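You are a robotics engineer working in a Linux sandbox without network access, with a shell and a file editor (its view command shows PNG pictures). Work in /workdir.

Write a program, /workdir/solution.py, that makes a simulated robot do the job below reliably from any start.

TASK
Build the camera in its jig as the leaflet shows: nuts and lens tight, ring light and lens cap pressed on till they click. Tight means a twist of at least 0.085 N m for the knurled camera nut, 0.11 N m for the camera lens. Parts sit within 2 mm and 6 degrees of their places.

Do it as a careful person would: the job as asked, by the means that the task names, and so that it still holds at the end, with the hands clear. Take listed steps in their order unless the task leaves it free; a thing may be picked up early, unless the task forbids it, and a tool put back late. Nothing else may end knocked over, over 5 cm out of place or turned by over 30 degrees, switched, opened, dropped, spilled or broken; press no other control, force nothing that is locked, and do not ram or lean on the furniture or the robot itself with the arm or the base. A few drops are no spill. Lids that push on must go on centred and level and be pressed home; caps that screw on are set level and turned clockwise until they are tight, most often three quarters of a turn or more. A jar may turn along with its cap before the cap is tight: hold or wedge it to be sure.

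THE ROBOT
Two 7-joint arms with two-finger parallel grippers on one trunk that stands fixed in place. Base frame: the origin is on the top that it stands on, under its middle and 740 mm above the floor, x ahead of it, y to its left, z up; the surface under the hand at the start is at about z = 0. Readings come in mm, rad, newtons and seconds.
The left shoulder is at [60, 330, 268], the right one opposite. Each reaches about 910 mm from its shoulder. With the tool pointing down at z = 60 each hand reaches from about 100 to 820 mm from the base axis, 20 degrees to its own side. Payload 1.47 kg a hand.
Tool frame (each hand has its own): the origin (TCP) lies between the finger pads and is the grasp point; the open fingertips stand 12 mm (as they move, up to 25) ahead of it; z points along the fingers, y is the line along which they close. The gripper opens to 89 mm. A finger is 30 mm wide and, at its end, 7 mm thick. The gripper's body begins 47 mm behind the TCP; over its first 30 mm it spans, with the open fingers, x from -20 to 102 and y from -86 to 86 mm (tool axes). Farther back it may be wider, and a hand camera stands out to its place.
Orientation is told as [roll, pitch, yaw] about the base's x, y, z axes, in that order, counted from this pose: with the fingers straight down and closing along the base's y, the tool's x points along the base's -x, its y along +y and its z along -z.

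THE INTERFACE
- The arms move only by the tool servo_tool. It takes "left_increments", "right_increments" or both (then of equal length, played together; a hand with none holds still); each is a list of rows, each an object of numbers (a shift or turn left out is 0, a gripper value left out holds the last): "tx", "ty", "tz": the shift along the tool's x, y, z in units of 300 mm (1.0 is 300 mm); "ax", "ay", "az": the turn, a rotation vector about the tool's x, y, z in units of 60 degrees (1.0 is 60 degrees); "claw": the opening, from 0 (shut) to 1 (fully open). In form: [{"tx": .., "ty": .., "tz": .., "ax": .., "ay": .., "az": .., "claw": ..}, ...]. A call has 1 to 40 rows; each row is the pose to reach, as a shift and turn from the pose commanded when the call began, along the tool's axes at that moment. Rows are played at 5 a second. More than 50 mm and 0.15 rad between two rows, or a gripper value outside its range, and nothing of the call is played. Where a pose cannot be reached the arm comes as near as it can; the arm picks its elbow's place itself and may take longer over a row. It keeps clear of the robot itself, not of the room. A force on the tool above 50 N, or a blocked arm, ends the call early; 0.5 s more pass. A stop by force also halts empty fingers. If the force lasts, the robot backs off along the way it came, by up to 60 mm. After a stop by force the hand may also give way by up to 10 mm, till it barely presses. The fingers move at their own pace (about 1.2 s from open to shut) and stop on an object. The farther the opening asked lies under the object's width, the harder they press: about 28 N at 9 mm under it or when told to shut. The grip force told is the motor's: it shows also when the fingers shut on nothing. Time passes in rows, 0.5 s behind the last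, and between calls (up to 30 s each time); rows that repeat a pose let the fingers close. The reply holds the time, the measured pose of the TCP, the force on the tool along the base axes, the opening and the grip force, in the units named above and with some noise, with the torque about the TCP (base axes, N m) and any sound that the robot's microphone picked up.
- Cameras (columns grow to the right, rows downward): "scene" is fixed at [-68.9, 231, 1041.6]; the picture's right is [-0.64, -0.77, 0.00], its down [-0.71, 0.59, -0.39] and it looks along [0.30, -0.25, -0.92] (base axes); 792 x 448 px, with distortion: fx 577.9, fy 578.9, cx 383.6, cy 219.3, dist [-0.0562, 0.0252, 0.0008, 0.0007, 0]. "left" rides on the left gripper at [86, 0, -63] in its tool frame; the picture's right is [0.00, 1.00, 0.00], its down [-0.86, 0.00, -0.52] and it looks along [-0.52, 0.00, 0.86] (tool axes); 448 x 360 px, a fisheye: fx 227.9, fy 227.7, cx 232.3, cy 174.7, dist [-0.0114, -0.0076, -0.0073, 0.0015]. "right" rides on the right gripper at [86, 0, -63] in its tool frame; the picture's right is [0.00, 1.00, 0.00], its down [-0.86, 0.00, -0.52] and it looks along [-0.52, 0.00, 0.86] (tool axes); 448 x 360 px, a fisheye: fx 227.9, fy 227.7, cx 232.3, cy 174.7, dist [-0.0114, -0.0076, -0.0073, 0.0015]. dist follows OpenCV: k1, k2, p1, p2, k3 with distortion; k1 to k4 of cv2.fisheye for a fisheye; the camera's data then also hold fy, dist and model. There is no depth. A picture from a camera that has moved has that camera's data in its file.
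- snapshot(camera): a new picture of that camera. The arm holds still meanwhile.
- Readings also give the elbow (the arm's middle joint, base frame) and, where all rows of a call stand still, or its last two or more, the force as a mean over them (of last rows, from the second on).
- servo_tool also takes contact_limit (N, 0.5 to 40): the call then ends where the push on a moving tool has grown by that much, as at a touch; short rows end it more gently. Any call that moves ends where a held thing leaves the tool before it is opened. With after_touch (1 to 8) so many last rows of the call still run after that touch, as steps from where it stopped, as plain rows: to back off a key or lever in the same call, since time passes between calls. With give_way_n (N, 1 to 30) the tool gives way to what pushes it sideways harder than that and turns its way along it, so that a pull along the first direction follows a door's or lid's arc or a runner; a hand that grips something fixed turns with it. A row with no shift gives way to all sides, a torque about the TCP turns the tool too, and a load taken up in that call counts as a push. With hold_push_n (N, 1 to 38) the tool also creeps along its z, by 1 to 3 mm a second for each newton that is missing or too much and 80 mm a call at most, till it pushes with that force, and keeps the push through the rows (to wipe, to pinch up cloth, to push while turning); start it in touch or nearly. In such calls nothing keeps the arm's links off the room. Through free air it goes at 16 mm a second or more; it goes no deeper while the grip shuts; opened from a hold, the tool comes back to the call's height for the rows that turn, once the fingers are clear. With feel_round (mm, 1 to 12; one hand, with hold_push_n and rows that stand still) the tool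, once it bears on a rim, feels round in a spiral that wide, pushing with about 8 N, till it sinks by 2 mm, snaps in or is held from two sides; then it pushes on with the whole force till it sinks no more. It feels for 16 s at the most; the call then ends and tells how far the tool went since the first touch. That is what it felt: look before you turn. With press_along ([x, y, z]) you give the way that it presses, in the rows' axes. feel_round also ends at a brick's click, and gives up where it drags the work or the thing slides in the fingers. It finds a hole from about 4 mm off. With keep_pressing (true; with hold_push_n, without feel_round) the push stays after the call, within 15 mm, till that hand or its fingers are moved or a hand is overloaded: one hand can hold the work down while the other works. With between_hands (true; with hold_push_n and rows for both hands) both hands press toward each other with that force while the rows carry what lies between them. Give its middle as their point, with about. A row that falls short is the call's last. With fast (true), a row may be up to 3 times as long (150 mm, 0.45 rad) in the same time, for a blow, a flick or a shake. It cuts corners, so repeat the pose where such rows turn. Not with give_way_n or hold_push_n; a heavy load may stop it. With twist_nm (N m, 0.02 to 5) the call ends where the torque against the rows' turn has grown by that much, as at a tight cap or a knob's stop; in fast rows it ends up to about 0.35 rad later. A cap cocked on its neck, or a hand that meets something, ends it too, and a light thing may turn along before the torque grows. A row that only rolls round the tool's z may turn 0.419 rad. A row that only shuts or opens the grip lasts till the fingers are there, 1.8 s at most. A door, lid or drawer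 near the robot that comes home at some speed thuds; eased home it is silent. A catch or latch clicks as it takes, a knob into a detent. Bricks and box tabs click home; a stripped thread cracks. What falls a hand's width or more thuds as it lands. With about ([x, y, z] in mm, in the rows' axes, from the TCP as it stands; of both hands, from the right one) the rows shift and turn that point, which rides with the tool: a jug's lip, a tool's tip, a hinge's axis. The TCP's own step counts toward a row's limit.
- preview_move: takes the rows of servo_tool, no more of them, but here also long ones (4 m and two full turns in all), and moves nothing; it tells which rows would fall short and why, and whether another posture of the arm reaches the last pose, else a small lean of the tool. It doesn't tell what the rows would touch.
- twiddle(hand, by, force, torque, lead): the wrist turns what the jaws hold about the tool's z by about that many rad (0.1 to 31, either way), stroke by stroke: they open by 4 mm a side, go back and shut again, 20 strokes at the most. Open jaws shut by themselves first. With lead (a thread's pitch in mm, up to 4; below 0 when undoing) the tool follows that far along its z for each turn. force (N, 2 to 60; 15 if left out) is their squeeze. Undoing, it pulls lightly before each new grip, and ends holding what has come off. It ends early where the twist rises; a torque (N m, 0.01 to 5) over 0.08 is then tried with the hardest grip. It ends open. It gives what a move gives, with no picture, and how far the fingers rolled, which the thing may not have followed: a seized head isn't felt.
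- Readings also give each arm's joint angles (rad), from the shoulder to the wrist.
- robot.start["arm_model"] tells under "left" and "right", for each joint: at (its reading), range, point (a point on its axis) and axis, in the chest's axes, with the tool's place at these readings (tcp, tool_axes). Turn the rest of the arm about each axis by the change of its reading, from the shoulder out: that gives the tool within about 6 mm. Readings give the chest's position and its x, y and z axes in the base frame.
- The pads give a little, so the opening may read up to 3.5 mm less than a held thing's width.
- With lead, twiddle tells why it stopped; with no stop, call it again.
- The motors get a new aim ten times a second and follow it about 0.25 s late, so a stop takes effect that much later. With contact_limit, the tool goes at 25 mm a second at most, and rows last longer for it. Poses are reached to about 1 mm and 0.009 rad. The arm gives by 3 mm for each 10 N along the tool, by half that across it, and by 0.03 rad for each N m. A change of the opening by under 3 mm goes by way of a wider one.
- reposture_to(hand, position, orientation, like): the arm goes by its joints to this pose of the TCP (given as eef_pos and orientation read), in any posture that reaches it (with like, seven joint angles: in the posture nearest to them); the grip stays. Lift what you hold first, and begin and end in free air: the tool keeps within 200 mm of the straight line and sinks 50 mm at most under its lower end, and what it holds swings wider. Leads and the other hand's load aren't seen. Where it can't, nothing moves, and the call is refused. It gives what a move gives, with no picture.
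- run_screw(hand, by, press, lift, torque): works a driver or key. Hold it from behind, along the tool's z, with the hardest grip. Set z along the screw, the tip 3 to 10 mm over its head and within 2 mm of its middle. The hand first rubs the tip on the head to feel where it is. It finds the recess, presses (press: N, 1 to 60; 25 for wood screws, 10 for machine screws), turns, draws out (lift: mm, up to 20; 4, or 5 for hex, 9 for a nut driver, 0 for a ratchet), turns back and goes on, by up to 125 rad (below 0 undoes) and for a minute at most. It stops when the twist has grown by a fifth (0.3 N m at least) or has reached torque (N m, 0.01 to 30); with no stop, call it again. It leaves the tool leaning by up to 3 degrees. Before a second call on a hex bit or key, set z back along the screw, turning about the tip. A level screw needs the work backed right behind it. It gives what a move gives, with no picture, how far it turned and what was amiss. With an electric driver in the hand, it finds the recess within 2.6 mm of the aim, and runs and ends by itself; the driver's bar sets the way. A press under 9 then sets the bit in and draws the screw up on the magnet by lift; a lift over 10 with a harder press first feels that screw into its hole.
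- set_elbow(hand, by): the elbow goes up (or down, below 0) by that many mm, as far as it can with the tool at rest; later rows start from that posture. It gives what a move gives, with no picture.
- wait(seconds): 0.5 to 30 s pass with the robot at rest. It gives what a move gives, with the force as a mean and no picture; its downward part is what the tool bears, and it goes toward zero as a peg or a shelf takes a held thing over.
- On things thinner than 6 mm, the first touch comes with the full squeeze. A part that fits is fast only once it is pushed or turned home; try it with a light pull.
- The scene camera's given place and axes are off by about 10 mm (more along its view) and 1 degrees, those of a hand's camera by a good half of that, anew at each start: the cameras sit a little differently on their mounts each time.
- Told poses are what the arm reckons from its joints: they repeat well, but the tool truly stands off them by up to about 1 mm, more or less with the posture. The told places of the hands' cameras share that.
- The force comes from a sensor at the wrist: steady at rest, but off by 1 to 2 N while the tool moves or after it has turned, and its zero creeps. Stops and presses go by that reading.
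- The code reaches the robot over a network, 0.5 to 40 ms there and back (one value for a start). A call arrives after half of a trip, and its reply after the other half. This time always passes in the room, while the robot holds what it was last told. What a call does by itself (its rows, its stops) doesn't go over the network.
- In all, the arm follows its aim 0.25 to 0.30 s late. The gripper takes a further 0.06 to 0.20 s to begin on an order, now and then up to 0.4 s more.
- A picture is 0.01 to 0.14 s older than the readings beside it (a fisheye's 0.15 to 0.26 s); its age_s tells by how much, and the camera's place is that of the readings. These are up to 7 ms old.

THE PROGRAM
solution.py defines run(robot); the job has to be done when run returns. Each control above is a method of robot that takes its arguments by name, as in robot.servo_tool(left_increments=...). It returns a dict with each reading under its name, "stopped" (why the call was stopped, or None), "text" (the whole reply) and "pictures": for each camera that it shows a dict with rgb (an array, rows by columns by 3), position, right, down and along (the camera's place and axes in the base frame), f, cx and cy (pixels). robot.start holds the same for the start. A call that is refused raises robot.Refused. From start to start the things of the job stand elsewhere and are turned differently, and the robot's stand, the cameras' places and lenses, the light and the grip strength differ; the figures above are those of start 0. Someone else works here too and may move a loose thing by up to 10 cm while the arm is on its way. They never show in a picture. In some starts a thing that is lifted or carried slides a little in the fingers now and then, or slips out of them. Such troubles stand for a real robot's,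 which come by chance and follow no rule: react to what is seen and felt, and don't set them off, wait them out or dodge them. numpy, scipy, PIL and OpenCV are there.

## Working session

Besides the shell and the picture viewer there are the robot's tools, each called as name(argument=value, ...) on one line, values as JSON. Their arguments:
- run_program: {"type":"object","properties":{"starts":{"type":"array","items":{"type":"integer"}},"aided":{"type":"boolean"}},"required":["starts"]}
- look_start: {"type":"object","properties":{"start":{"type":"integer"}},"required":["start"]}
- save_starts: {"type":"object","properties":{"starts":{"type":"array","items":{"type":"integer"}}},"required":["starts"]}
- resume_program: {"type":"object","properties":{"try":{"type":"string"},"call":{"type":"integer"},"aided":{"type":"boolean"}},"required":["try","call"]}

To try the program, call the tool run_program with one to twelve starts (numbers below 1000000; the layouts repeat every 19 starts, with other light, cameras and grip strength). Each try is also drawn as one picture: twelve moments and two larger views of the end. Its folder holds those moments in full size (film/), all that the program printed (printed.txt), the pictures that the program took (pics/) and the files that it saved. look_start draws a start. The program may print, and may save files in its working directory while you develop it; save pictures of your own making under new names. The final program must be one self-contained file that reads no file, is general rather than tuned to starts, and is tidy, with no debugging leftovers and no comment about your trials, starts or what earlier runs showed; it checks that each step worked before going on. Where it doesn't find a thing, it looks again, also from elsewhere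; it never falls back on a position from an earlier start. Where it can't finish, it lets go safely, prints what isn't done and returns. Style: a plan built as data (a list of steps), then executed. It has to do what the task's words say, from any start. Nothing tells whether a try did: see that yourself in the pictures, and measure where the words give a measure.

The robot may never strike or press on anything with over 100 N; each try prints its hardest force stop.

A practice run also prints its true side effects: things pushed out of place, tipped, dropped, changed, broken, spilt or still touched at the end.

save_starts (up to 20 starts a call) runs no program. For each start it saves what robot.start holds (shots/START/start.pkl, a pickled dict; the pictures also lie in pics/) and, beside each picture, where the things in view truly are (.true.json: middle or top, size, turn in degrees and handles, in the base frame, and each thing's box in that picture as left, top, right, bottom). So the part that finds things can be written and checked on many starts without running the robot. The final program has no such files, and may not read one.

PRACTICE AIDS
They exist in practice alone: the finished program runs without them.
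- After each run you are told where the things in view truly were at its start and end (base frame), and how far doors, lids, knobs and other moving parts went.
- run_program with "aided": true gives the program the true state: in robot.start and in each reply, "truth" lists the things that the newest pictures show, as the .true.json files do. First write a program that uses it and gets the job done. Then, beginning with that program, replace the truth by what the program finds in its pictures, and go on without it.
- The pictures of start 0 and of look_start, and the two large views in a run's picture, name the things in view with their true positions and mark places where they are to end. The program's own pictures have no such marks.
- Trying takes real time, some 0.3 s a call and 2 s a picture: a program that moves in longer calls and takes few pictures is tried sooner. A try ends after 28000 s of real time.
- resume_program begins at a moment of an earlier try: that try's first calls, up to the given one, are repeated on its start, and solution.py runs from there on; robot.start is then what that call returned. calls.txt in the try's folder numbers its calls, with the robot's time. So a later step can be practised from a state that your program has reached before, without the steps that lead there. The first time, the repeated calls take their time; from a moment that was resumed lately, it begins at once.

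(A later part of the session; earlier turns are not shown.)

View /workdir/pics/a.png

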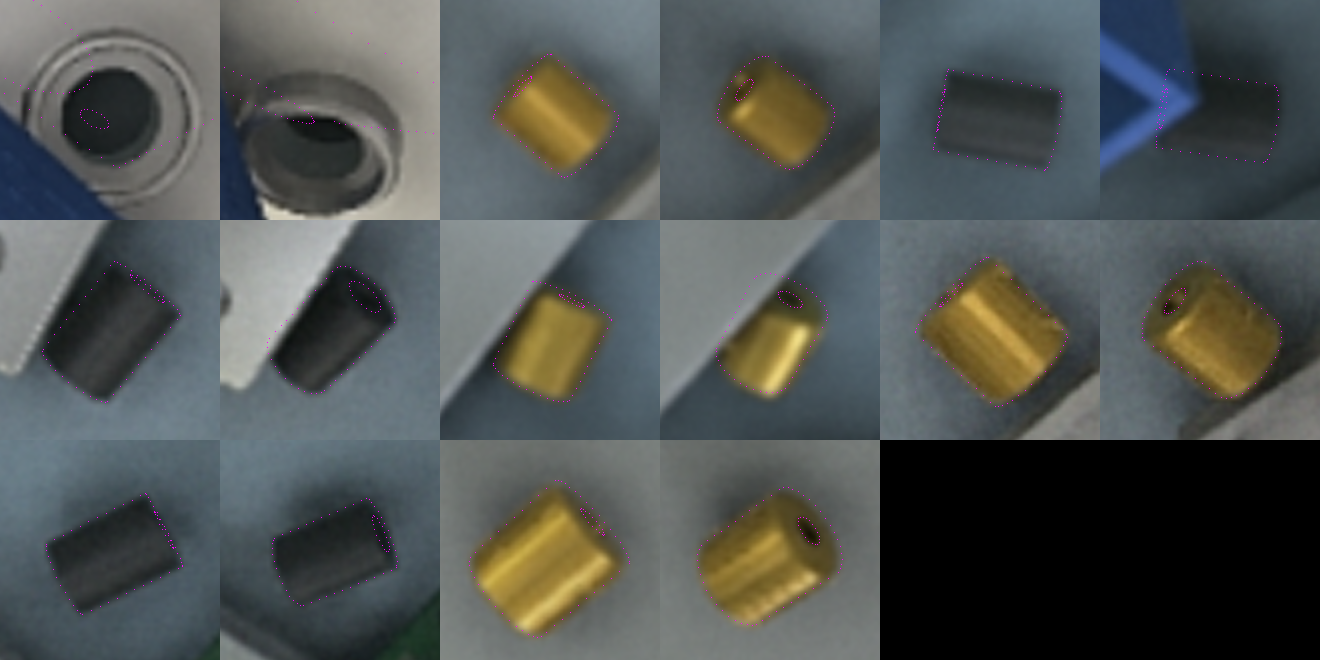

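```bash
cd /workdir; wc -l dev/src/*.py dev/src_026/*.py; ls dev; ps aux | grep python | head
```

```text
    81 dev/src/10_head.py
   250 dev/src/20_shapes.py
   216 dev/src/30_vision.py
   142 dev/src/35_find.py
   158 dev/src/36_bench.py
   217 dev/src/40_hand.py
    48 dev/src/50_calib.py
   105 dev/src/60_grasp.py
   406 dev/src/70_build.py
    81 dev/src_026/10_head.py
   220 dev/src_026/20_shapes.py
   215 dev/src_026/30_vision.py
   116 dev/src_026/35_find.py
   151 dev/src_026/36_bench.py
   215 dev/src_026/40_hand.py
    48 dev/src_026/50_calib.py
    87 dev/src_026/60_grasp.py
   376 dev/src_026/70_build.py
  3132 total
a1.py
ba.py
base0.py
build.sh
cal0_left.pkl
cal0_right.pkl
crops.py
dbg.py
dr.py
drop.py
e11.py
ed.py
end_20.pkl
end_29.pkl
exp1.py
exp10.py
exp2.py
exp3.py
exp4.py
exp5.py
exp6.py
exp7.py
exp8.py
exp9.py
exp_common.py
hl.sh
inject.py
ins.py
lg.py
mjig.py
mparts.py
o1.txt
o2.txt
off.py
old
res0.py
sq.sh
src
src_025
src_026
t1.py
t10.py
t11.py
t2.py
t3.py
t4.py
t5.py
t6.py
t7.py
t8.py
t9.py
tc.py
tf.py
tk.py
tm.py
tmp.py
tp.py
trace.py
util.py
vis0.py
agent     6872  0.0  0.0   4320  2640 ?        S    13:39   0:00 grep python
```

```bash
cd /workdir/dev; cat src/10_head.py src/20_shapes.py
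```

```text
"""Builds the camera in its jig, part by part, in the order of the leaflet (see PLAN).

Lengths are in mm, angles in rad; a pose is a 4 x 4 matrix in the base frame.
"""
import itertools
import math
import re
from collections import namedtuple
from contextlib import suppress
from dataclasses import dataclass, replace
from functools import cached_property, lru_cache, partial

import cv2
import numpy as np
from numpy.linalg import inv, norm
from scipy.spatial.transform import Rotation


class Setback(Exception):
    """A try did not work out; the step may be tried again."""


# ---------------------------------------------------------------- geometry

X, Y, Z = np.eye(3)
DOWN = np.diag([-1.0, 1.0, -1.0, 1.0])


def frame(position=(0, 0, 0), turn=(0, 0, 0)):
    pose = np.eye(4)
    pose[:3, :3] = Rotation.from_rotvec(turn).as_matrix()
    pose[:3, 3] = position
    return pose


def shift(x=0.0, y=0.0, z=0.0):
    return frame((x, y, z))


def spin(angle, axis=Z):
    return frame(turn=angle * axis)


def upright(position, yaw):
    """The tool's pose with the fingers straight down."""
    return frame(position) @ spin(yaw) @ DOWN


def apply(pose, points):
    return np.asarray(points, float) @ pose[:3, :3].T + pose[:3, 3]


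def turn_of(pose):
    return Rotation.from_matrix(pose[:3, :3]).as_rotvec()


def heading(pose):
    """The turn of a pose about the vertical, its lean left aside."""
    return math.atan2(pose[1, 0] - pose[0, 1], pose[0, 0] + pose[1, 1])


def lean(pose):
    return math.acos(np.clip(pose[2, 2], -1, 1))


def wrap(angle, period=2 * math.pi):
    return (angle + period / 2) % period - period / 2


def between(start, end, step, turn_step):
    """Evenly spaced poses on the straight way from start to end."""
    move, turn = end[:3, 3] - start[:3, 3], turn_of(end @ inv(start))
    count = max(1, math.ceil(max(norm(move) / step, norm(turn) / turn_step)))
    poses = []
    for share in np.arange(1, count + 1) / count:
        pose = frame(turn=share * turn) @ start
        pose[:3, 3] = start[:3, 3] + share * move
        poses.append(pose)
    return poses


# ---------------------------------------------------------------- shapes

# An upright box, rod or opening. 'tone' is the way its colour differs from what lies round it (None:
# any way); 'edges' names those that pictures show well: its outline along the 'top' rim, the 'foot'
# and the 'sides', and the 'crease' of the top rim that faces the camera. From below, top and foot swap.
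Solid = namedtuple('Solid', 'shape x y half bottom top tone edges')

OUTLINE, RIM = 'top foot sides', 'top crease'
BRIGHT, DARK, PAPER = (1, 1, 1), (-1, -1, -1), (1, 0.8, 0.5)
BRASS, ORANGE, RED = (0.7, 0.2, -1), (1, -0.4, -1), (0.6, -1, -1)
GREEN, BLUE = (-1, 0.2, -0.6), (-1, -0.6, 0.8)
BARE, TRAY_GREY = (1.03, 1.0, 0.98), (1.13, 1.05, 0.99)  # colours against that of the table
MIDDLE, STUDS, POSTS = (0, 0), ((19, -19), (-19, 19)), ((19, 19), (-19, -19))
STUD_TOP = 78.0
OPEN = 88.9  # the gap between the open fingers
PLAY = 8.0   # how much wider than a part they are set to go round it
PAD = 15.6   # half the width of a finger pad


def box(half_x, half_y, bottom, top, tone=None, edges='', at=MIDDLE):
    return Solid('box', *at, (half_x, half_y), bottom, top, tone, edges)


def rod(radius, bottom, top, tone=None, edges='', at=MIDDLE):
    return Solid('rod', *at, (radius, radius), bottom, top, tone, edges)


def hole(radius, top, tone=DARK, at=MIDDLE):
    return rod(radius, top, top, tone, 'top', at)


def through_hole(radius, top, tone=DARK, at=MIDDLE):
    return [hole(radius, height, tone, at) for height in (0, top)]


def moved(solids, x, y, z):
    return [s._replace(x=s.x + x, y=s.y + y, bottom=s.bottom + z, top=s.top + z) for s in solids]


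def skin(solids, pitch):
    """Points all over the faces of solids, at most pitch apart."""
    points = []
    for solid in (solid for solid in solids if solid.top > solid.bottom):
        spans = [(-half, half) for half in solid.half] + [(solid.bottom, solid.top)]
        axes = [np.linspace(low, high, 2 + int((high - low) / pitch)) for low, high in spans]
        for across in range(3):
            faces = [axis[[0, -1]] if k == across else axis for k, axis in enumerate(axes)]
            grid = np.stack(np.meshgrid(*faces), -1).reshape(-1, 3)
            if solid.shape == 'rod':
                grid[:, :2] /= np.maximum(norm(grid[:, :2], axis=1) / solid.half[0], 1)[:, None]
            points.append(grid + [solid.x, solid.y, 0])
    return np.vstack(points)


def fingertip(gap):
    """How far the fingertips stand ahead of the TCP: they swing on links 55 mm long."""
    return math.sqrt(55 ** 2 - (gap / 2 - 9) ** 2) - 30


def fingers(gap):
    """The fingers in the tool frame."""
    tip, inner = fingertip(gap), gap / 2
    return [box(half_x, half_y, tip - 40, tip - short, at=(0, side * (inner + out)))
            for half_x, half_y, short, out in ((PAD, 3.4, 0, 3.4), (11, 3, 6, 9.5)) for side in (1, -1)]


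def palm(gap):
    """The finger links, the gripper's body and the wrist in the tool frame."""
    tip, inner = fingertip(gap), gap / 2
    solids = [box(21, 50, -62, -47), box(38, 52, -150, -62), rod(43, -290, -150)]
    for side in (1, -1):
        solids += [box(15, 13, tip - 75, tip - 38, at=(0, side * (inner + 14))),
                   box(8, 12, tip - 85, tip - 50, at=(0, side * min(inner + 38, 74)))]
    return solids


HAND_CAMERA = [box(17, 16, -88, -47, at=(86, 0)), box(22, 8, -120, -75, at=(58, 0))]


@dataclass(eq=False)
class Grip:
    """Two opposite faces of a part for the pads to bear on; the fingers close along y."""
    width: float
    low: float           # the heights between which the faces lie
    high: float
    bite: float          # the height that the fingertips best reach down to
    square: bool = False
    floor: float = None  # the height that the fingertips have to stay above
    ends: bool = False   # the faces are the ends of a round part that is thought of as lying along y

    @property
    def turns(self):
        """The poses in the part's frame that the grip can have."""
        ways = 2 if self.ends else 4 if self.square else 24
        base = shift(z=self.width / 2) @ spin(math.pi / 2, X) if self.ends else np.eye(4)
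        return [base @ spin(2 * math.pi * way / ways) for way in range(ways)]

    @cached_property
    def face(self):
        half = self.high if self.ends else self.square * self.width / 2
        across, up = np.arange(-half, half + 0.1), np.linspace(self.low, self.high, 25)
        points = np.stack(np.meshgrid(across, 0, up), -1).reshape(-1, 3)
        return points[norm(points, axis=1) <= half] if self.ends else points


def by_the_ends(length, radius):
    return Grip(length, -radius, radius, 2 - radius, ends=True)


@dataclass(eq=False)
class Part:
    """A kind of thing; its frame lies in the middle of its underside."""
    name: str
    solids: list
    sides: int = 0            # how many times a turn it looks the same; 0 if it is round
    rings: list = ()          # how it looks from above: inner radius, outer radius, colour against the table's
    grips: list = ()          # the usual one first
    reversible: bool = False  # either end may be up

    @property
    def height(self):
        return max(solid.top for solid in self.solids)

    @property
    def radius(self):
        return max(self.solids[0].half)

    @property
    def flat(self):
        """Whether it is too flat to be laid on its side."""
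        return self.radius > 1.5 * self.height

    @property
    def flip(self):
        """The turn that stands it on its head and leaves its main body where it is."""
        return shift(z=self.solids[0].top) @ spin(math.pi, (X - Y) / math.sqrt(2))

    def laid(self, turned):
        """Its pose, turned like this one, with its middle over the origin and its lowest point level with it."""
        x, y, _ = apply(turned, self.height / 2 * Z)
        return shift(-x, -y, -apply(turned, self.outline)[:, 2].min()) @ turned

    @cached_property
    def points(self):
        return skin(self.solids, 0.7).astype(np.float32)

    @cached_property
    def outline(self):
        return skin(self.solids, 4.0)


@dataclass(eq=False)
class Thing:
    part: Part
    pose: np.ndarray
    grip: Grip = None   # how it is held; then it is posed in the tool frame
    sure: bool = True   # False if it has fallen from this pose

    @property
    def middle(self):
        return apply(self.pose, self.part.height / 2 * Z)


def board(tone):
    return [box(24, 24, 0, 1.6, tone, OUTLINE)] + [rim for at in STUDS for rim in through_hole(2.5, 1.6, None, at)]


ARM_FOOT = Part('arm', [rod(66, 0, 12), rod(50, 0, 300)])
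MAST = Part('mast', [rod(48, 0, 45), box(35, 22, 45, 100, at=(25, 0)), rod(16, 0, 500)])
BACK = ([box(29.2, 29.2, 16, 27.4, DARK, 'top'), box(25.7, 25.7, 27, 31)]
        + [rod(3, 31, 35, BRIGHT, RIM, at) for at in POSTS]
        + [rod(4.5, 31, 35, BRASS, RIM, at) for at in STUDS]
        + [rod(1.9, 35, STUD_TOP, None, 'sides', at) for at in STUDS])
NEST = [box(54.2, 67.3, 0, 15.5, None, RIM), box(35.2, 35.2, 16, 22.5, BRASS, 'top')]
JIG = Part('jig', NEST + BACK, 2, [(0, 22, (0.46, 0.42, 0.40)), (42, 52, (1.34, 1.2, 1.11))])
TRAY_PINS = [(-66, 43), (-66, -12), (-73.5, 7), (-73.5, 51)]
TRAY_LABEL = [(-103, y) for y in range(-24, 25, 8)]
TRAY = Part(
    'tray', [box(115, 92, 0, 5), box(115, 92, 9, 9, None, 'top'), box(5.5, 29, 5, 5, BRASS, 'top', (-103, 0))]
    + [box(1.5, 92, 5, 9, at=(x, 0)) for x in (113.5, -113.5)]
    + [box(115, 1.5, 5, 9, at=(0, y)) for y in (90.5, -90.5)]
    + [rod(2, 5, 11, at=at) for at in TRAY_PINS], 1)
RIB = Part('tray rib', [box(3, 17, 5, 15)])
RIB_PLACES = [shift(x, y) for x in (51, 75.5) for y in (43, -43)]  # a tray has some of them
LEAFLET = Part('leaflet', [box(148.5, 210, -4, 0, PAPER, OUTLINE, (148.5, 0))], 1)
LEAFLET_LEAN = shift(z=5) @ spin(-math.radians(60), Y)

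POWER_BOARD = Part(
    'power board', board(BLUE) + [box(6, 6, 1.6, 7)]
    + [rod(4, 1.6, 11.3, PAPER, RIM, at) for at in ((15, 4), (-15, -4))], 2,
    [(0, 21, (0.56, 0.60, 0.80))], [Grip(48, 0, 1.6, -2.2, square=True)])
SENSOR_BOARD = Part(
    'sensor board', board(GREEN) + [box(8, 9, 1.6, 4.4, PAPER, RIM)]
    + [box(2.5, 9, 1.6, 6.1, BRIGHT, 'top', (x, 0)) for x in (18.3, -18.3)], 2,
    [(10, 24, (0.72, 0.86, 0.66))], POWER_BOARD.grips)
SPACER = Part(
    'spacer', [rod(5.9, 0, 16, DARK, OUTLINE), *through_hole(3, 16)], 0,
    [(0, 4.5, (0.40, 0.38, 0.37))], [Grip(12, 0, 16, 7), by_the_ends(16, 5.9)], reversible=True)
SHELL = Part(
    'shell', [box(29, 29, 0, 34, BLUE, OUTLINE)] + [box(26, 26, z, z, DARK, 'top') for z in (0, 34)], 4,
    [(0, 18, (0.53, 0.53, 0.55)), (24, 33, (0.39, 0.45, 0.58))], [Grip(58, 0, 34, 15, square=True)], reversible=True)
PLATE = Part(
    'front plate', [box(29, 29, 0, 5.8, None, RIM), rod(12.7, 5.8, 12.8), hole(10.9, 12.8, None), hole(7.5, 0)]
    + [rim for at in STUDS for rim in through_hole(2.5, 5.8, DARK, at)], 2,
    [(0, 5, (0.6, 0.55, 0.52)), (15, 26, (1.5, 1.35, 1.25))],
    [Grip(25.4, 6, 13, 7.2, floor=7), Grip(58, 0, 5.8, 1.2, square=True)])
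NUT = Part(
    'nut', [rod(7, 0, 14.8, BRASS, OUTLINE), *through_hole(2.2, 14.8)], 0,
    [(0, 5.5, (1.3, 0.98, 0.48))], [Grip(14, 0, 15, 5.5), by_the_ends(14.8, 7)], reversible=True)
FILTER = Part(
    'infrared filter', [rod(9.9, 0, 12, RED, OUTLINE + ' crease'), *through_hole(7.4, 12, (-1, 0, 0))], 0,
    [(6, 10, (0.85, 0.55, 0.52))], [Grip(20, 0, 12, 6), by_the_ends(12, 9.9)], reversible=True)
LENS = Part(
    'lens', [rod(16.5, 0, 25, DARK, OUTLINE), rod(12.6, 25, 49.5, DARK, 'top sides')], 0,
    [(0, 13, (0.35, 0.33, 0.31))], [Grip(33, 0, 25, 16), by_the_ends(49.5, 12.6)])
RING = Part(
    'ring light', [rod(27, 0, 12.3, BRIGHT, RIM), hole(24.8, 12.3), hole(16, 12.3, BRIGHT), *through_hole(13.1, 12.3)],
    0, [(0, 11, (0.61, 0.58, 0.55)), (17, 24, (1.02, 0.86, 0.59))], [Grip(54, 0, 12, 3)])
CAP = Part(
    'lens cap', [rod(15.8, 0, 11.8, ORANGE, OUTLINE + ' crease'), hole(13, 0)], 0,
    [(0, 12, (1.72, 0.79, 0.44))], [Grip(32, 0, 12, 3), by_the_ends(11.8, 15.8)])


# ---------------------------------------------------------------- the plan

# A step brings a part down at a place on the camera back, from the height at which its underside
# first meets the build ('entry') to the one at which it sits ('seat'); 'finish' makes it fast.
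Step = namedtuple('Step', 'part at entry seat finish', defaults=(None,))
# A thread: the travel that it takes up, its pitch, the twist that counts as tight (N m), and the
# height on the part that the fingertips reach down to while they turn it.
Thread = namedtuple('Thread', 'travel pitch tight bite')
# A press fit: the gap between the fingertips that press it on till it clicks.
Click = namedtuple('Click', 'gap')

PLAN = [
    Step(POWER_BOARD, MIDDLE, STUD_TOP, 35.0),
    Step(SPACER, STUDS[0], STUD_TOP, 36.6),
    Step(SPACER, STUDS[1], STUD_TOP, 36.6),
    Step(SENSOR_BOARD, MIDDLE, STUD_TOP, 52.6),
    Step(SHELL, MIDDLE, STUD_TOP, 28.0),
    Step(PLATE, MIDDLE, STUD_TOP, 62.0),
    Step(NUT, STUDS[0], STUD_TOP, 68.0, Thread(4.5, 0.7, 0.085, 10.0)),
    Step(NUT, STUDS[1], STUD_TOP, 68.0, Thread(4.5, 0.7, 0.085, 10.0)),
    Step(FILTER, MIDDLE, 75.0, 71.0),
    Step(LENS, MIDDLE, 83.0, 68.0, Thread(2.3, 0.8, 0.11, 18.5)),
    Step(RING, MIDDLE, 118.0, 94.0, Click(36.0)),
    Step(CAP, MIDDLE, 118.0, 110.0, Click(10.0)),
]
```

```bash
cd /workdir/dev; cat src/30_vision.py src/35_find.py
```

```text
# ---------------------------------------------------------------- measuring in pictures

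CAMERA_PLACE = np.array([86.0, 0.0, -63.0])
CAMERA_AXES = np.array([[0.0, 1.0, 0.0], [-0.8557, 0.0, -0.5174], [-0.5174, 0.0, 0.8557]])


class View:
    """A picture from a hand's camera, with the tool's pose and the finger gap at that moment."""

    def __init__(self, picture, tool, gap, mount):
        self.image = picture['rgb'].astype(np.float32)
        self.centre = np.array([picture['cx'], picture['cy']])
        self.focal = np.array([picture['f'], picture['fy']])
        self.warp = np.r_[np.asarray(picture['dist'])[3::-1], 1.0]
        self.tool, self.gap = tool, gap
        self.remount(mount)

    def remount(self, mount):
        """Corrects the camera's seat on the hand by a shift and a turn."""
        self.mount = mount
        self.eye = apply(self.tool, CAMERA_PLACE + mount[:3])
        self.axes = frame(turn=mount[3:])[:3, :3] @ CAMERA_AXES @ self.tool[:3, :3].T

    def project(self, points):
        local = (points - self.eye) @ self.axes.T
        off = norm(local[..., :2], axis=-1) + 1e-9
        angle = np.arctan2(off, local[..., 2])
        scale = angle * np.polyval(self.warp, np.minimum(angle, 1.3) ** 2) / off
        return self.centre + self.focal * local[..., :2] * scale[..., None]

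    def sample(self, pixels):
        pixels = pixels.astype(np.float32)
        return cv2.remap(self.image, pixels[..., 0], pixels[..., 1], cv2.INTER_CUBIC)

    def sees(self, points, others=()):
        """Which points lie in the picture, hidden neither by the hand nor by other things."""
        pixels = self.project(points)
        size = np.array(self.image.shape[1::-1])
        seen = ((pixels > 3) & (pixels < size - 4)).all(-1) & (norm(pixels - size / 2, axis=-1) < 0.49 * size[0])
        hand = fingers(self.gap) + palm(self.gap), self.tool
        for solids, pose in [hand] + [(thing.part.solids, thing.pose) for thing in others]:
            back = inv(pose)
            seen[seen] = ~hidden(apply(back, points[seen]), apply(back, self.eye), solids)
        return seen


def hidden(points, eye, solids, slack=0.25):
    """Which points have one of the solids between them and the eye."""
    blocked = np.zeros(len(points), bool)
    ray = eye - points
    ray = np.where(np.abs(ray) < 1e-9, 1e-9, ray)
    for solid in solids:
        if solid.top == solid.bottom:
            continue
        origin = points - [solid.x, solid.y, (solid.bottom + solid.top) / 2]
        half = np.array([*solid.half, (solid.top - solid.bottom) / 2]) - slack
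        first, second = (-half - origin) / ray, (half - origin) / ray
        enter = np.maximum(np.minimum(first, second).max(1), 0)
        leave = np.minimum(np.maximum(first, second).min(1), 1)
        if solid.shape == 'rod':
            flat = (ray[:, :2] ** 2).sum(1)
            middle = -(origin[:, :2] * ray[:, :2]).sum(1) / flat
            chord = np.sqrt(np.maximum(middle ** 2 - ((origin[:, :2] ** 2).sum(1) - half[0] ** 2) / flat, 0))
            enter, leave = np.maximum(enter, middle - chord), np.minimum(leave, middle + chord)
        blocked |= leave > enter
    return blocked


def perimeter(solid, pitch):
    """Points round a solid at height 0, with their outward normals."""
    if solid.shape == 'rod':
        count = int(np.clip(2 * math.pi * solid.half[0] / pitch, 20, 72))
        angle = np.arange(count) * 2 * math.pi / count
        normals = np.c_[np.cos(angle), np.sin(angle), 0 * angle]
        return normals * solid.half[0] + [solid.x, solid.y, 0], normals
    points, normals = [], []
    half = np.array([*solid.half, 0])
    for normal in (X, Y, -X, -Y):
        along = np.cross(Z, normal)
        length = np.abs(along) @ half
        steps = np.linspace(0.8 - length, length - 0.8, int(np.clip(length / pitch, 2, 50)))
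        points.append(normal * half + steps[:, None] * along)
        normals.append(np.tile(normal, (len(steps), 1)))
    return np.vstack(points) + [solid.x, solid.y, 0], np.vstack(normals)


def edge_points(solids, eye):
    """The edges that show from the eye, as rows of: point, direction, way inward, tone."""
    rows = []

    def add(points, *columns, where=slice(None)):
        rows.append(np.hstack([np.broadcast_to(c, points.shape) for c in (points, *columns)])[where])

    for solid in (solid for solid in solids if solid.edges):
        points, normals = perimeter(solid, 1.2)
        along = np.cross(Z, normals)
        facing = (((eye - points) * normals).sum(1) > 0) & (solid.top > solid.bottom)
        near, far, up = (solid.bottom, solid.top, -Z) if eye[2] < solid.bottom else (solid.top, solid.bottom, Z)
        above = (eye[2] - near) * up[2] > 0
        tone = np.zeros(3) if solid.tone is None else np.array(solid.tone) / norm(solid.tone)
        if 'top' in solid.edges:
            add(points + near * Z, along, -normals if above else -up, tone, where=facing != above)
        if 'crease' in solid.edges:
            add(points + near * Z, along, -normals, 0 * tone, where=facing & above)
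        if 'foot' in solid.edges:
            add(points + far * Z, along, up, tone, where=facing)
        axis, radius = np.array([solid.x, solid.y, 0]), solid.half[0]
        away = (eye - axis)[:2]
        if 'sides' in solid.edges and solid.shape == 'rod' and norm(away) > 1.3 * radius + 0.1 * abs(eye[2]):
            heights = np.arange(solid.bottom + 0.7, solid.top - 0.5, 1.4)
            for side in (1, -1):
                angle = math.atan2(away[1], away[0]) + side * math.acos(radius / norm(away))
                normal = np.array([math.cos(angle), math.sin(angle), 0])
                add(axis + radius * normal + heights[:, None] * Z, Z, -normal, tone)
    rows = np.vstack(rows)
    return rows[~hidden(rows[:, :3], eye, solids)]


Marks = namedtuple('Marks', 'points normals pixels weights')


def shown_edges(view, solids, pose, others=()):
    """The model's edge points in sight, with their tones, pixels and outward normals in the picture."""
    rows = edge_points(solids, apply(inv(pose), view.eye))
    points, directions, inward, tones = np.hsplit(rows[view.sees(apply(pose, rows[:, :3]), others)], 4)
    pixels = view.project(apply(pose, points))
    along = view.project(apply(pose, points + 0.1 * directions)) - pixels
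    normals = along[:, ::-1] * [1, -1] / (norm(along, axis=1)[:, None] + 1e-12)
    normals[((view.project(apply(pose, points + 0.1 * inward)) - pixels) * normals).sum(1) > 0] *= -1
    return points, tones, pixels, normals


def contrast(slope, tones):
    """How strongly colour steps (points x samples x 3) speak for edges of these tones."""
    return np.where(tones.any(1)[:, None], (slope * tones[:, None]).sum(2), norm(slope, axis=2))


def search(views, solids, poses, reach, step):
    """Tries the poses, shifted by up to reach along x, y and z; gives the best one and its score."""
    axes = [np.arange(-(r // step), r // step + 1) * step for r in reach]
    offsets = np.stack(np.meshgrid(*axes), -1).reshape(-1, 3).astype(np.float32)
    totals, counts = np.zeros((len(poses), len(offsets))), np.zeros((len(poses), 1))
    for view in views:
        blur = max(0.7, 0.55 * step * view.focal[0] / norm(view.eye - poses[0][:3, 3]))
        soft = cv2.GaussianBlur(view.image, (0, 0), blur)
        slopes = [cv2.Sobel(soft, cv2.CV_32F, *order) * (-0.31 * blur) for order in ((1, 0), (0, 1))]
        for index, pose in enumerate(poses):
            edges = shown_edges(view, solids, pose)
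            points, tones, _, normals = (column[::1 + len(edges[0]) // 130] for column in edges)
            if len(points):
                pixels = view.project(apply(pose, points)[:, None] + offsets).astype(np.float32)
                slope = sum(cv2.remap(slopes[k], pixels, None, cv2.INTER_LINEAR) * normals[:, k, None, None]
                            for k in (0, 1))
                totals[index] += np.tanh(contrast(slope, tones) / 30).sum(0)
                counts[index] += len(points)
    scores = totals / np.maximum(counts, 15)
    index, best = np.unravel_index(scores.argmax(), scores.shape)
    return frame(offsets[best]) @ poses[index], float(scores[index, best])


def find_edges(view, solids, pose, span, others):
    """For each edge point of the model, the best edge in the picture within span pixels across it."""
    points, tones, pixels, normals = shown_edges(view, solids, pose, others)
    if not len(points):
        return Marks(points, normals, pixels, np.zeros(0))
    along = normals[:, ::-1] * [1, -1]
    offsets = np.arange(-span - 1, span + 1.01, 0.25)
    line = pixels[:, None] + offsets[:, None] * normals[:, None]
    profile = sum(view.sample(line + aside * along[:, None]) for aside in (-0.8, 0, 0.8)) / 3
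    signal, offsets = contrast(profile[:, :-6] - profile[:, 6:], tones), offsets[4:-4]
    before, here, after = signal[:, :-2], signal[:, 1:-1], signal[:, 2:]
    peaks = np.maximum(here, 0) * (here >= before) * (here > after)
    best = np.arange(len(points)), (np.sqrt(peaks) * np.exp(-(offsets / span) ** 2)).argmax(1)
    bend = np.minimum(before[best] - 2 * here[best] + after[best], -1e-6)
    found = offsets[best[1]] + 0.125 * np.clip((before[best] - after[best]) / bend, -1, 1)
    return Marks(points, normals, pixels + found[:, None] * normals, np.clip((peaks[best] - 4) / 16, 0, 1))


def align(views, solids, pose, doubt, spans=(5, 3, 2, 2), others=()):
    """Fits a model's edges to the views; gives its pose and the share of its edges that match.

    doubt: how far the pose may be off, as shifts along and turns about its own axes; six more
    numbers let the camera's mount, which the views share, be fitted as well.
    """
    doubt = np.array(doubt, float)
    mount, state = views[0].mount, np.zeros(len(doubt))

    def pose_at(state):
        change = state * doubt
        if len(change) > 6:
            for view in views:
                view.remount(mount + change[6:])
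        return pose @ frame(change[:3], change[3:6])

    def misses(state):
        trial = pose_at(state)
        return np.concatenate([((view.project(apply(trial, m.points)) - m.pixels) * m.normals).sum(1)
                               for view, m in zip(views, marks)])

    for span in spans:
        trial = pose_at(state)
        marks = [find_edges(view, solids, trial, span, others) for view in views]
        weights = np.concatenate([m.weights for m in marks])
        if len(weights) < 8:
            return trial, 0.0
        miss = misses(state)
        slopes = np.array([(misses(state + 1e-3 * unit) - miss) / 1e-3 for unit in np.eye(len(state))]).T
        step = 0 * state
        for scale in np.maximum(span * 0.6 ** np.arange(8), 0.4):
            trust = 2 * weights / (1 + ((miss + slopes @ step) / scale) ** 2) ** 2
            step = -np.linalg.solve(slopes.T @ (slopes * trust[:, None]) + np.eye(len(state)),
                                    slopes.T @ (trust * miss) + state)
        state = state + step
    return pose_at(state), float(np.mean(weights * (np.abs(misses(state)) < 0.7)))


# ---------------------------------------------------------------- finding things

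FIELD = np.array([[-20.0, 650.0], [-660.0, 660.0]])  # the stretch of table that is mapped, in x and y


class Overhead:
    """The table as seen from straight above, pieced together from views; bare table has the colour 1."""
    CELL = 2.0

    def __init__(self, views, others):
        x, y = (np.arange(low, high, self.CELL) for low, high in FIELD)
        self.places = np.stack(np.meshgrid(x, y, 10.0, indexing='ij'), -1)[:, :, 0]
        coarse = self.places[::2, ::2]
        total, cover = 1e-4, 1e-4
        for view in views:
            seen = view.sees(coarse.reshape(-1, 3), others).reshape(coarse.shape[:2])
            weight = cv2.erode(seen * (400 / norm(coarse - view.eye, axis=2)) ** 8, None)
            weight = cv2.resize(weight, (len(y), len(x)))[..., None]
            table = np.median(view.image[20:230:3, 90:360:3], axis=(0, 1))
            total, cover = total + weight * view.sample(view.project(self.places)) / table, cover + weight
        self.colour = np.maximum(total / cover, 0.05).astype(np.float32)

    def mean(self, inner, outer):
        """For each place, the logarithm of the mean colour in a ring round it."""
        steps = np.arange(-(outer // self.CELL), outer // self.CELL + 1) * self.CELL
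        distance = np.hypot(*np.meshgrid(steps, steps))
        ring = ((distance >= inner) & (distance <= outer)).astype(np.float32)
        return np.log(cv2.filter2D(self.colour, -1, ring / ring.sum()))

    def spots(self, part):
        """The middles of the patches that look like the part, each with how unlike it is; the likeliest first."""
        rings = [*part.rings, (1.25 * part.radius + 4, 1.25 * part.radius + 10, BARE)]
        seen = np.stack([self.mean(inner, outer) for inner, outer, _ in rings], 2)
        wanted = np.log([colour for _, _, colour in rings])
        pattern = wanted - wanted.mean(0)
        pattern -= 0.6 * pattern.mean(1, keepdims=True)
        strength = (seen * pattern).sum((2, 3)) / (wanted * pattern).sum()
        size = 2 * int(0.7 * part.radius / self.CELL) + 1
        peaks = (strength == cv2.dilate(strength, np.ones((size, size)))) & (strength > 0.4)
        ratio = seen[peaks] - wanted
        unlike = np.hypot(ratio.std(2) / 0.06, ratio.mean(2) / 0.22).mean(1)
        return [(self.places[peaks][k] * [1, 1, 0], unlike[k]) for k in np.argsort(unlike) if unlike[k] < 2.8]

    def oddities(self):
        """The places that are too colourful or too bright for bare table."""
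        ratio = self.mean(0, 3) - np.log(BARE)
        return self.places[(ratio.std(2) > 0.15) | (ratio.mean(2) > 0.33)]

    def bare(self, places):
        """Whether each of the places looks like the bare floor of a tray."""
        cells = np.clip(np.rint((places[:, :2] - FIELD[:, 0]) / self.CELL), 0, np.subtract(self.colour.shape[:2], 1))
        ratio = np.log(self.colour[tuple(cells.astype(int).T)] / TRAY_GREY)
        return (ratio.std(1) < 0.05) & (ratio.mean(1) > -0.2)


def nearest_views(views, place, others, count):
    seeing = [view for view in views if view.sees(np.array([place + 15 * Z]), others)[0]]
    return sorted(seeing, key=lambda view: norm(view.eye - place))[:count]


def stances(part, step, tumbled):
    """The poses in which a thing may stand on the origin, or else all those in which it may have come to rest."""
    size = max(part.radius, part.height / 2)

    def spins(period, radius):
        count = max(1, math.ceil(period * radius / (2 * step)))
        return [spin(period * k / count) for k in range(count)]

    yaws = spins(2 * math.pi / part.sides, part.radius) if part.sides else [np.eye(4)]
    if not tumbled:
        return yaws
    leans = np.linspace(0, math.pi, 11 if size > 12 else 3)[1:]
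    return [part.laid(swing @ spin(tilt, Y) @ yaw) for tilt in leans if tilt < 1.6 or not (part.sides or part.reversible)
            for swing in spins(2 * math.pi, max(size, 3 * step) * math.sin(tilt)) for yaw in yaws]


def locate(views, part, place, others=(), heights=(0, 0), tumbled=False):
    """The pose of a thing near the place, its lowest point between the heights, and how well it matches."""
    step = float(np.clip(part.radius / (6 if tumbled else 9), 2, 8))
    reach, rise = (3 if tumbled else 4) * step, (heights[1] - heights[0]) / 2
    poses = [frame(place + (heights[0] + rise) * Z) @ stance for stance in stances(part, step, tumbled)]
    pose, _ = search(views, part.solids, poses, (reach, reach, rise), step)
    pose, match = refine(views, part, pose, step, others)
    return either_way_up(views, part, pose, match, others) if tumbled else (pose, match)


def turned_about_middle(part, pose, turn):
    middle = frame(apply(pose, part.height / 2 * Z))
    return middle @ frame(turn=turn) @ inv(middle) @ pose


def steadied(part, pose):
    """The nearest pose with one of the thing's axes upright, and which axis that is."""
    axis = np.abs(pose[2, :3]).argmax()
    turn = np.cross(pose[:3, axis] * np.sign(pose[2, axis]), Z)
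    return turned_about_middle(part, pose, turn * math.asin(norm(turn)) / max(norm(turn), 1e-9)), axis


def refine(views, part, pose, slack, others=()):
    """Improves a pose that is right to within slack. A loose part may lean on something, if it plainly does."""
    def fit(start, turns, freedom):
        poses = [turned_about_middle(part, start, turn) for turn in turns]
        best, _ = search(views, part.solids, poses, (slack, slack, slack if part.grips else 0), slack / 2)
        doubt = [2, 2, 2 if part.grips else 1e-3, *freedom[:2], 0.05 if part.sides else 1e-4]
        return align(views, part.solids, best, doubt, (3, 2, 2), others)

    steady, axis = steadied(part, pose)
    swing = min(slack / part.radius, 0.4)
    swings = (-swing, 0, swing) if part.sides or axis < 2 else (0,)
    level = fit(steady, [angle * Z for angle in swings], 1e-4 + 0.1 * np.eye(3)[axis])
    if not part.grips:
        return level
    least, gain = (0.045, 0.04) if part.radius > 15 else (0.25, 0.15)
    start = level[0] if norm(turn_of(inv(steady) @ pose)) < 0.1 else fit(pose, [a * Z for a in swings], (0.1, 0.1))[0]
    tilts = itertools.product((-0.24, -0.12, 0, 0.12, 0.24), repeat=2)
    leaning = fit(start, [x * start[:3, 0] + y * start[:3, 1] for x, y in tilts], (0.1, 0.1))
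    slant = norm(turn_of(inv(steadied(part, leaning[0])[0]) @ leaning[0]))
    return leaning if slant > least and leaning[1] > level[1] + gain else level


def either_way_up(views, part, pose, match, others):
    """This fit, or one with the thing turned over if that accounts for more of what is seen."""
    def evidence(pose, match):
        return (match - 0.35) * sum(len(shown_edges(view, part.solids, pose, others)[0]) for view in views)

    if part.reversible:
        return pose, match
    flipped = refine(views, part, pose @ part.flip, 2, others)
    return flipped if evidence(*flipped) > evidence(pose, match) else (pose, match)


def sweep(views, part, stance, place, reach, others):
    """The pose of a large thing that faces the robot somewhere about the place, and how well it matches."""
    views = sorted(views, key=lambda view: norm(view.eye - place))[:6]
    yaw = 0.0
    for step, swings in ((8.0, np.arange(-6, 7) * 0.07), (2.0, np.arange(-2, 3) * 0.02)):
        poses = [frame(place) @ spin(yaw + swing) @ stance for swing in swings]
        pose, _ = search(views, part.solids, poses, (*reach, 0), step)
        place, yaw, reach = (pose @ inv(stance))[:3, 3], heading(pose), (step, step)
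    return align(views, part.solids, pose, [2, 2, 1e-3, 1e-4, 1e-4, 0.02], (3, 2, 2), others)
```

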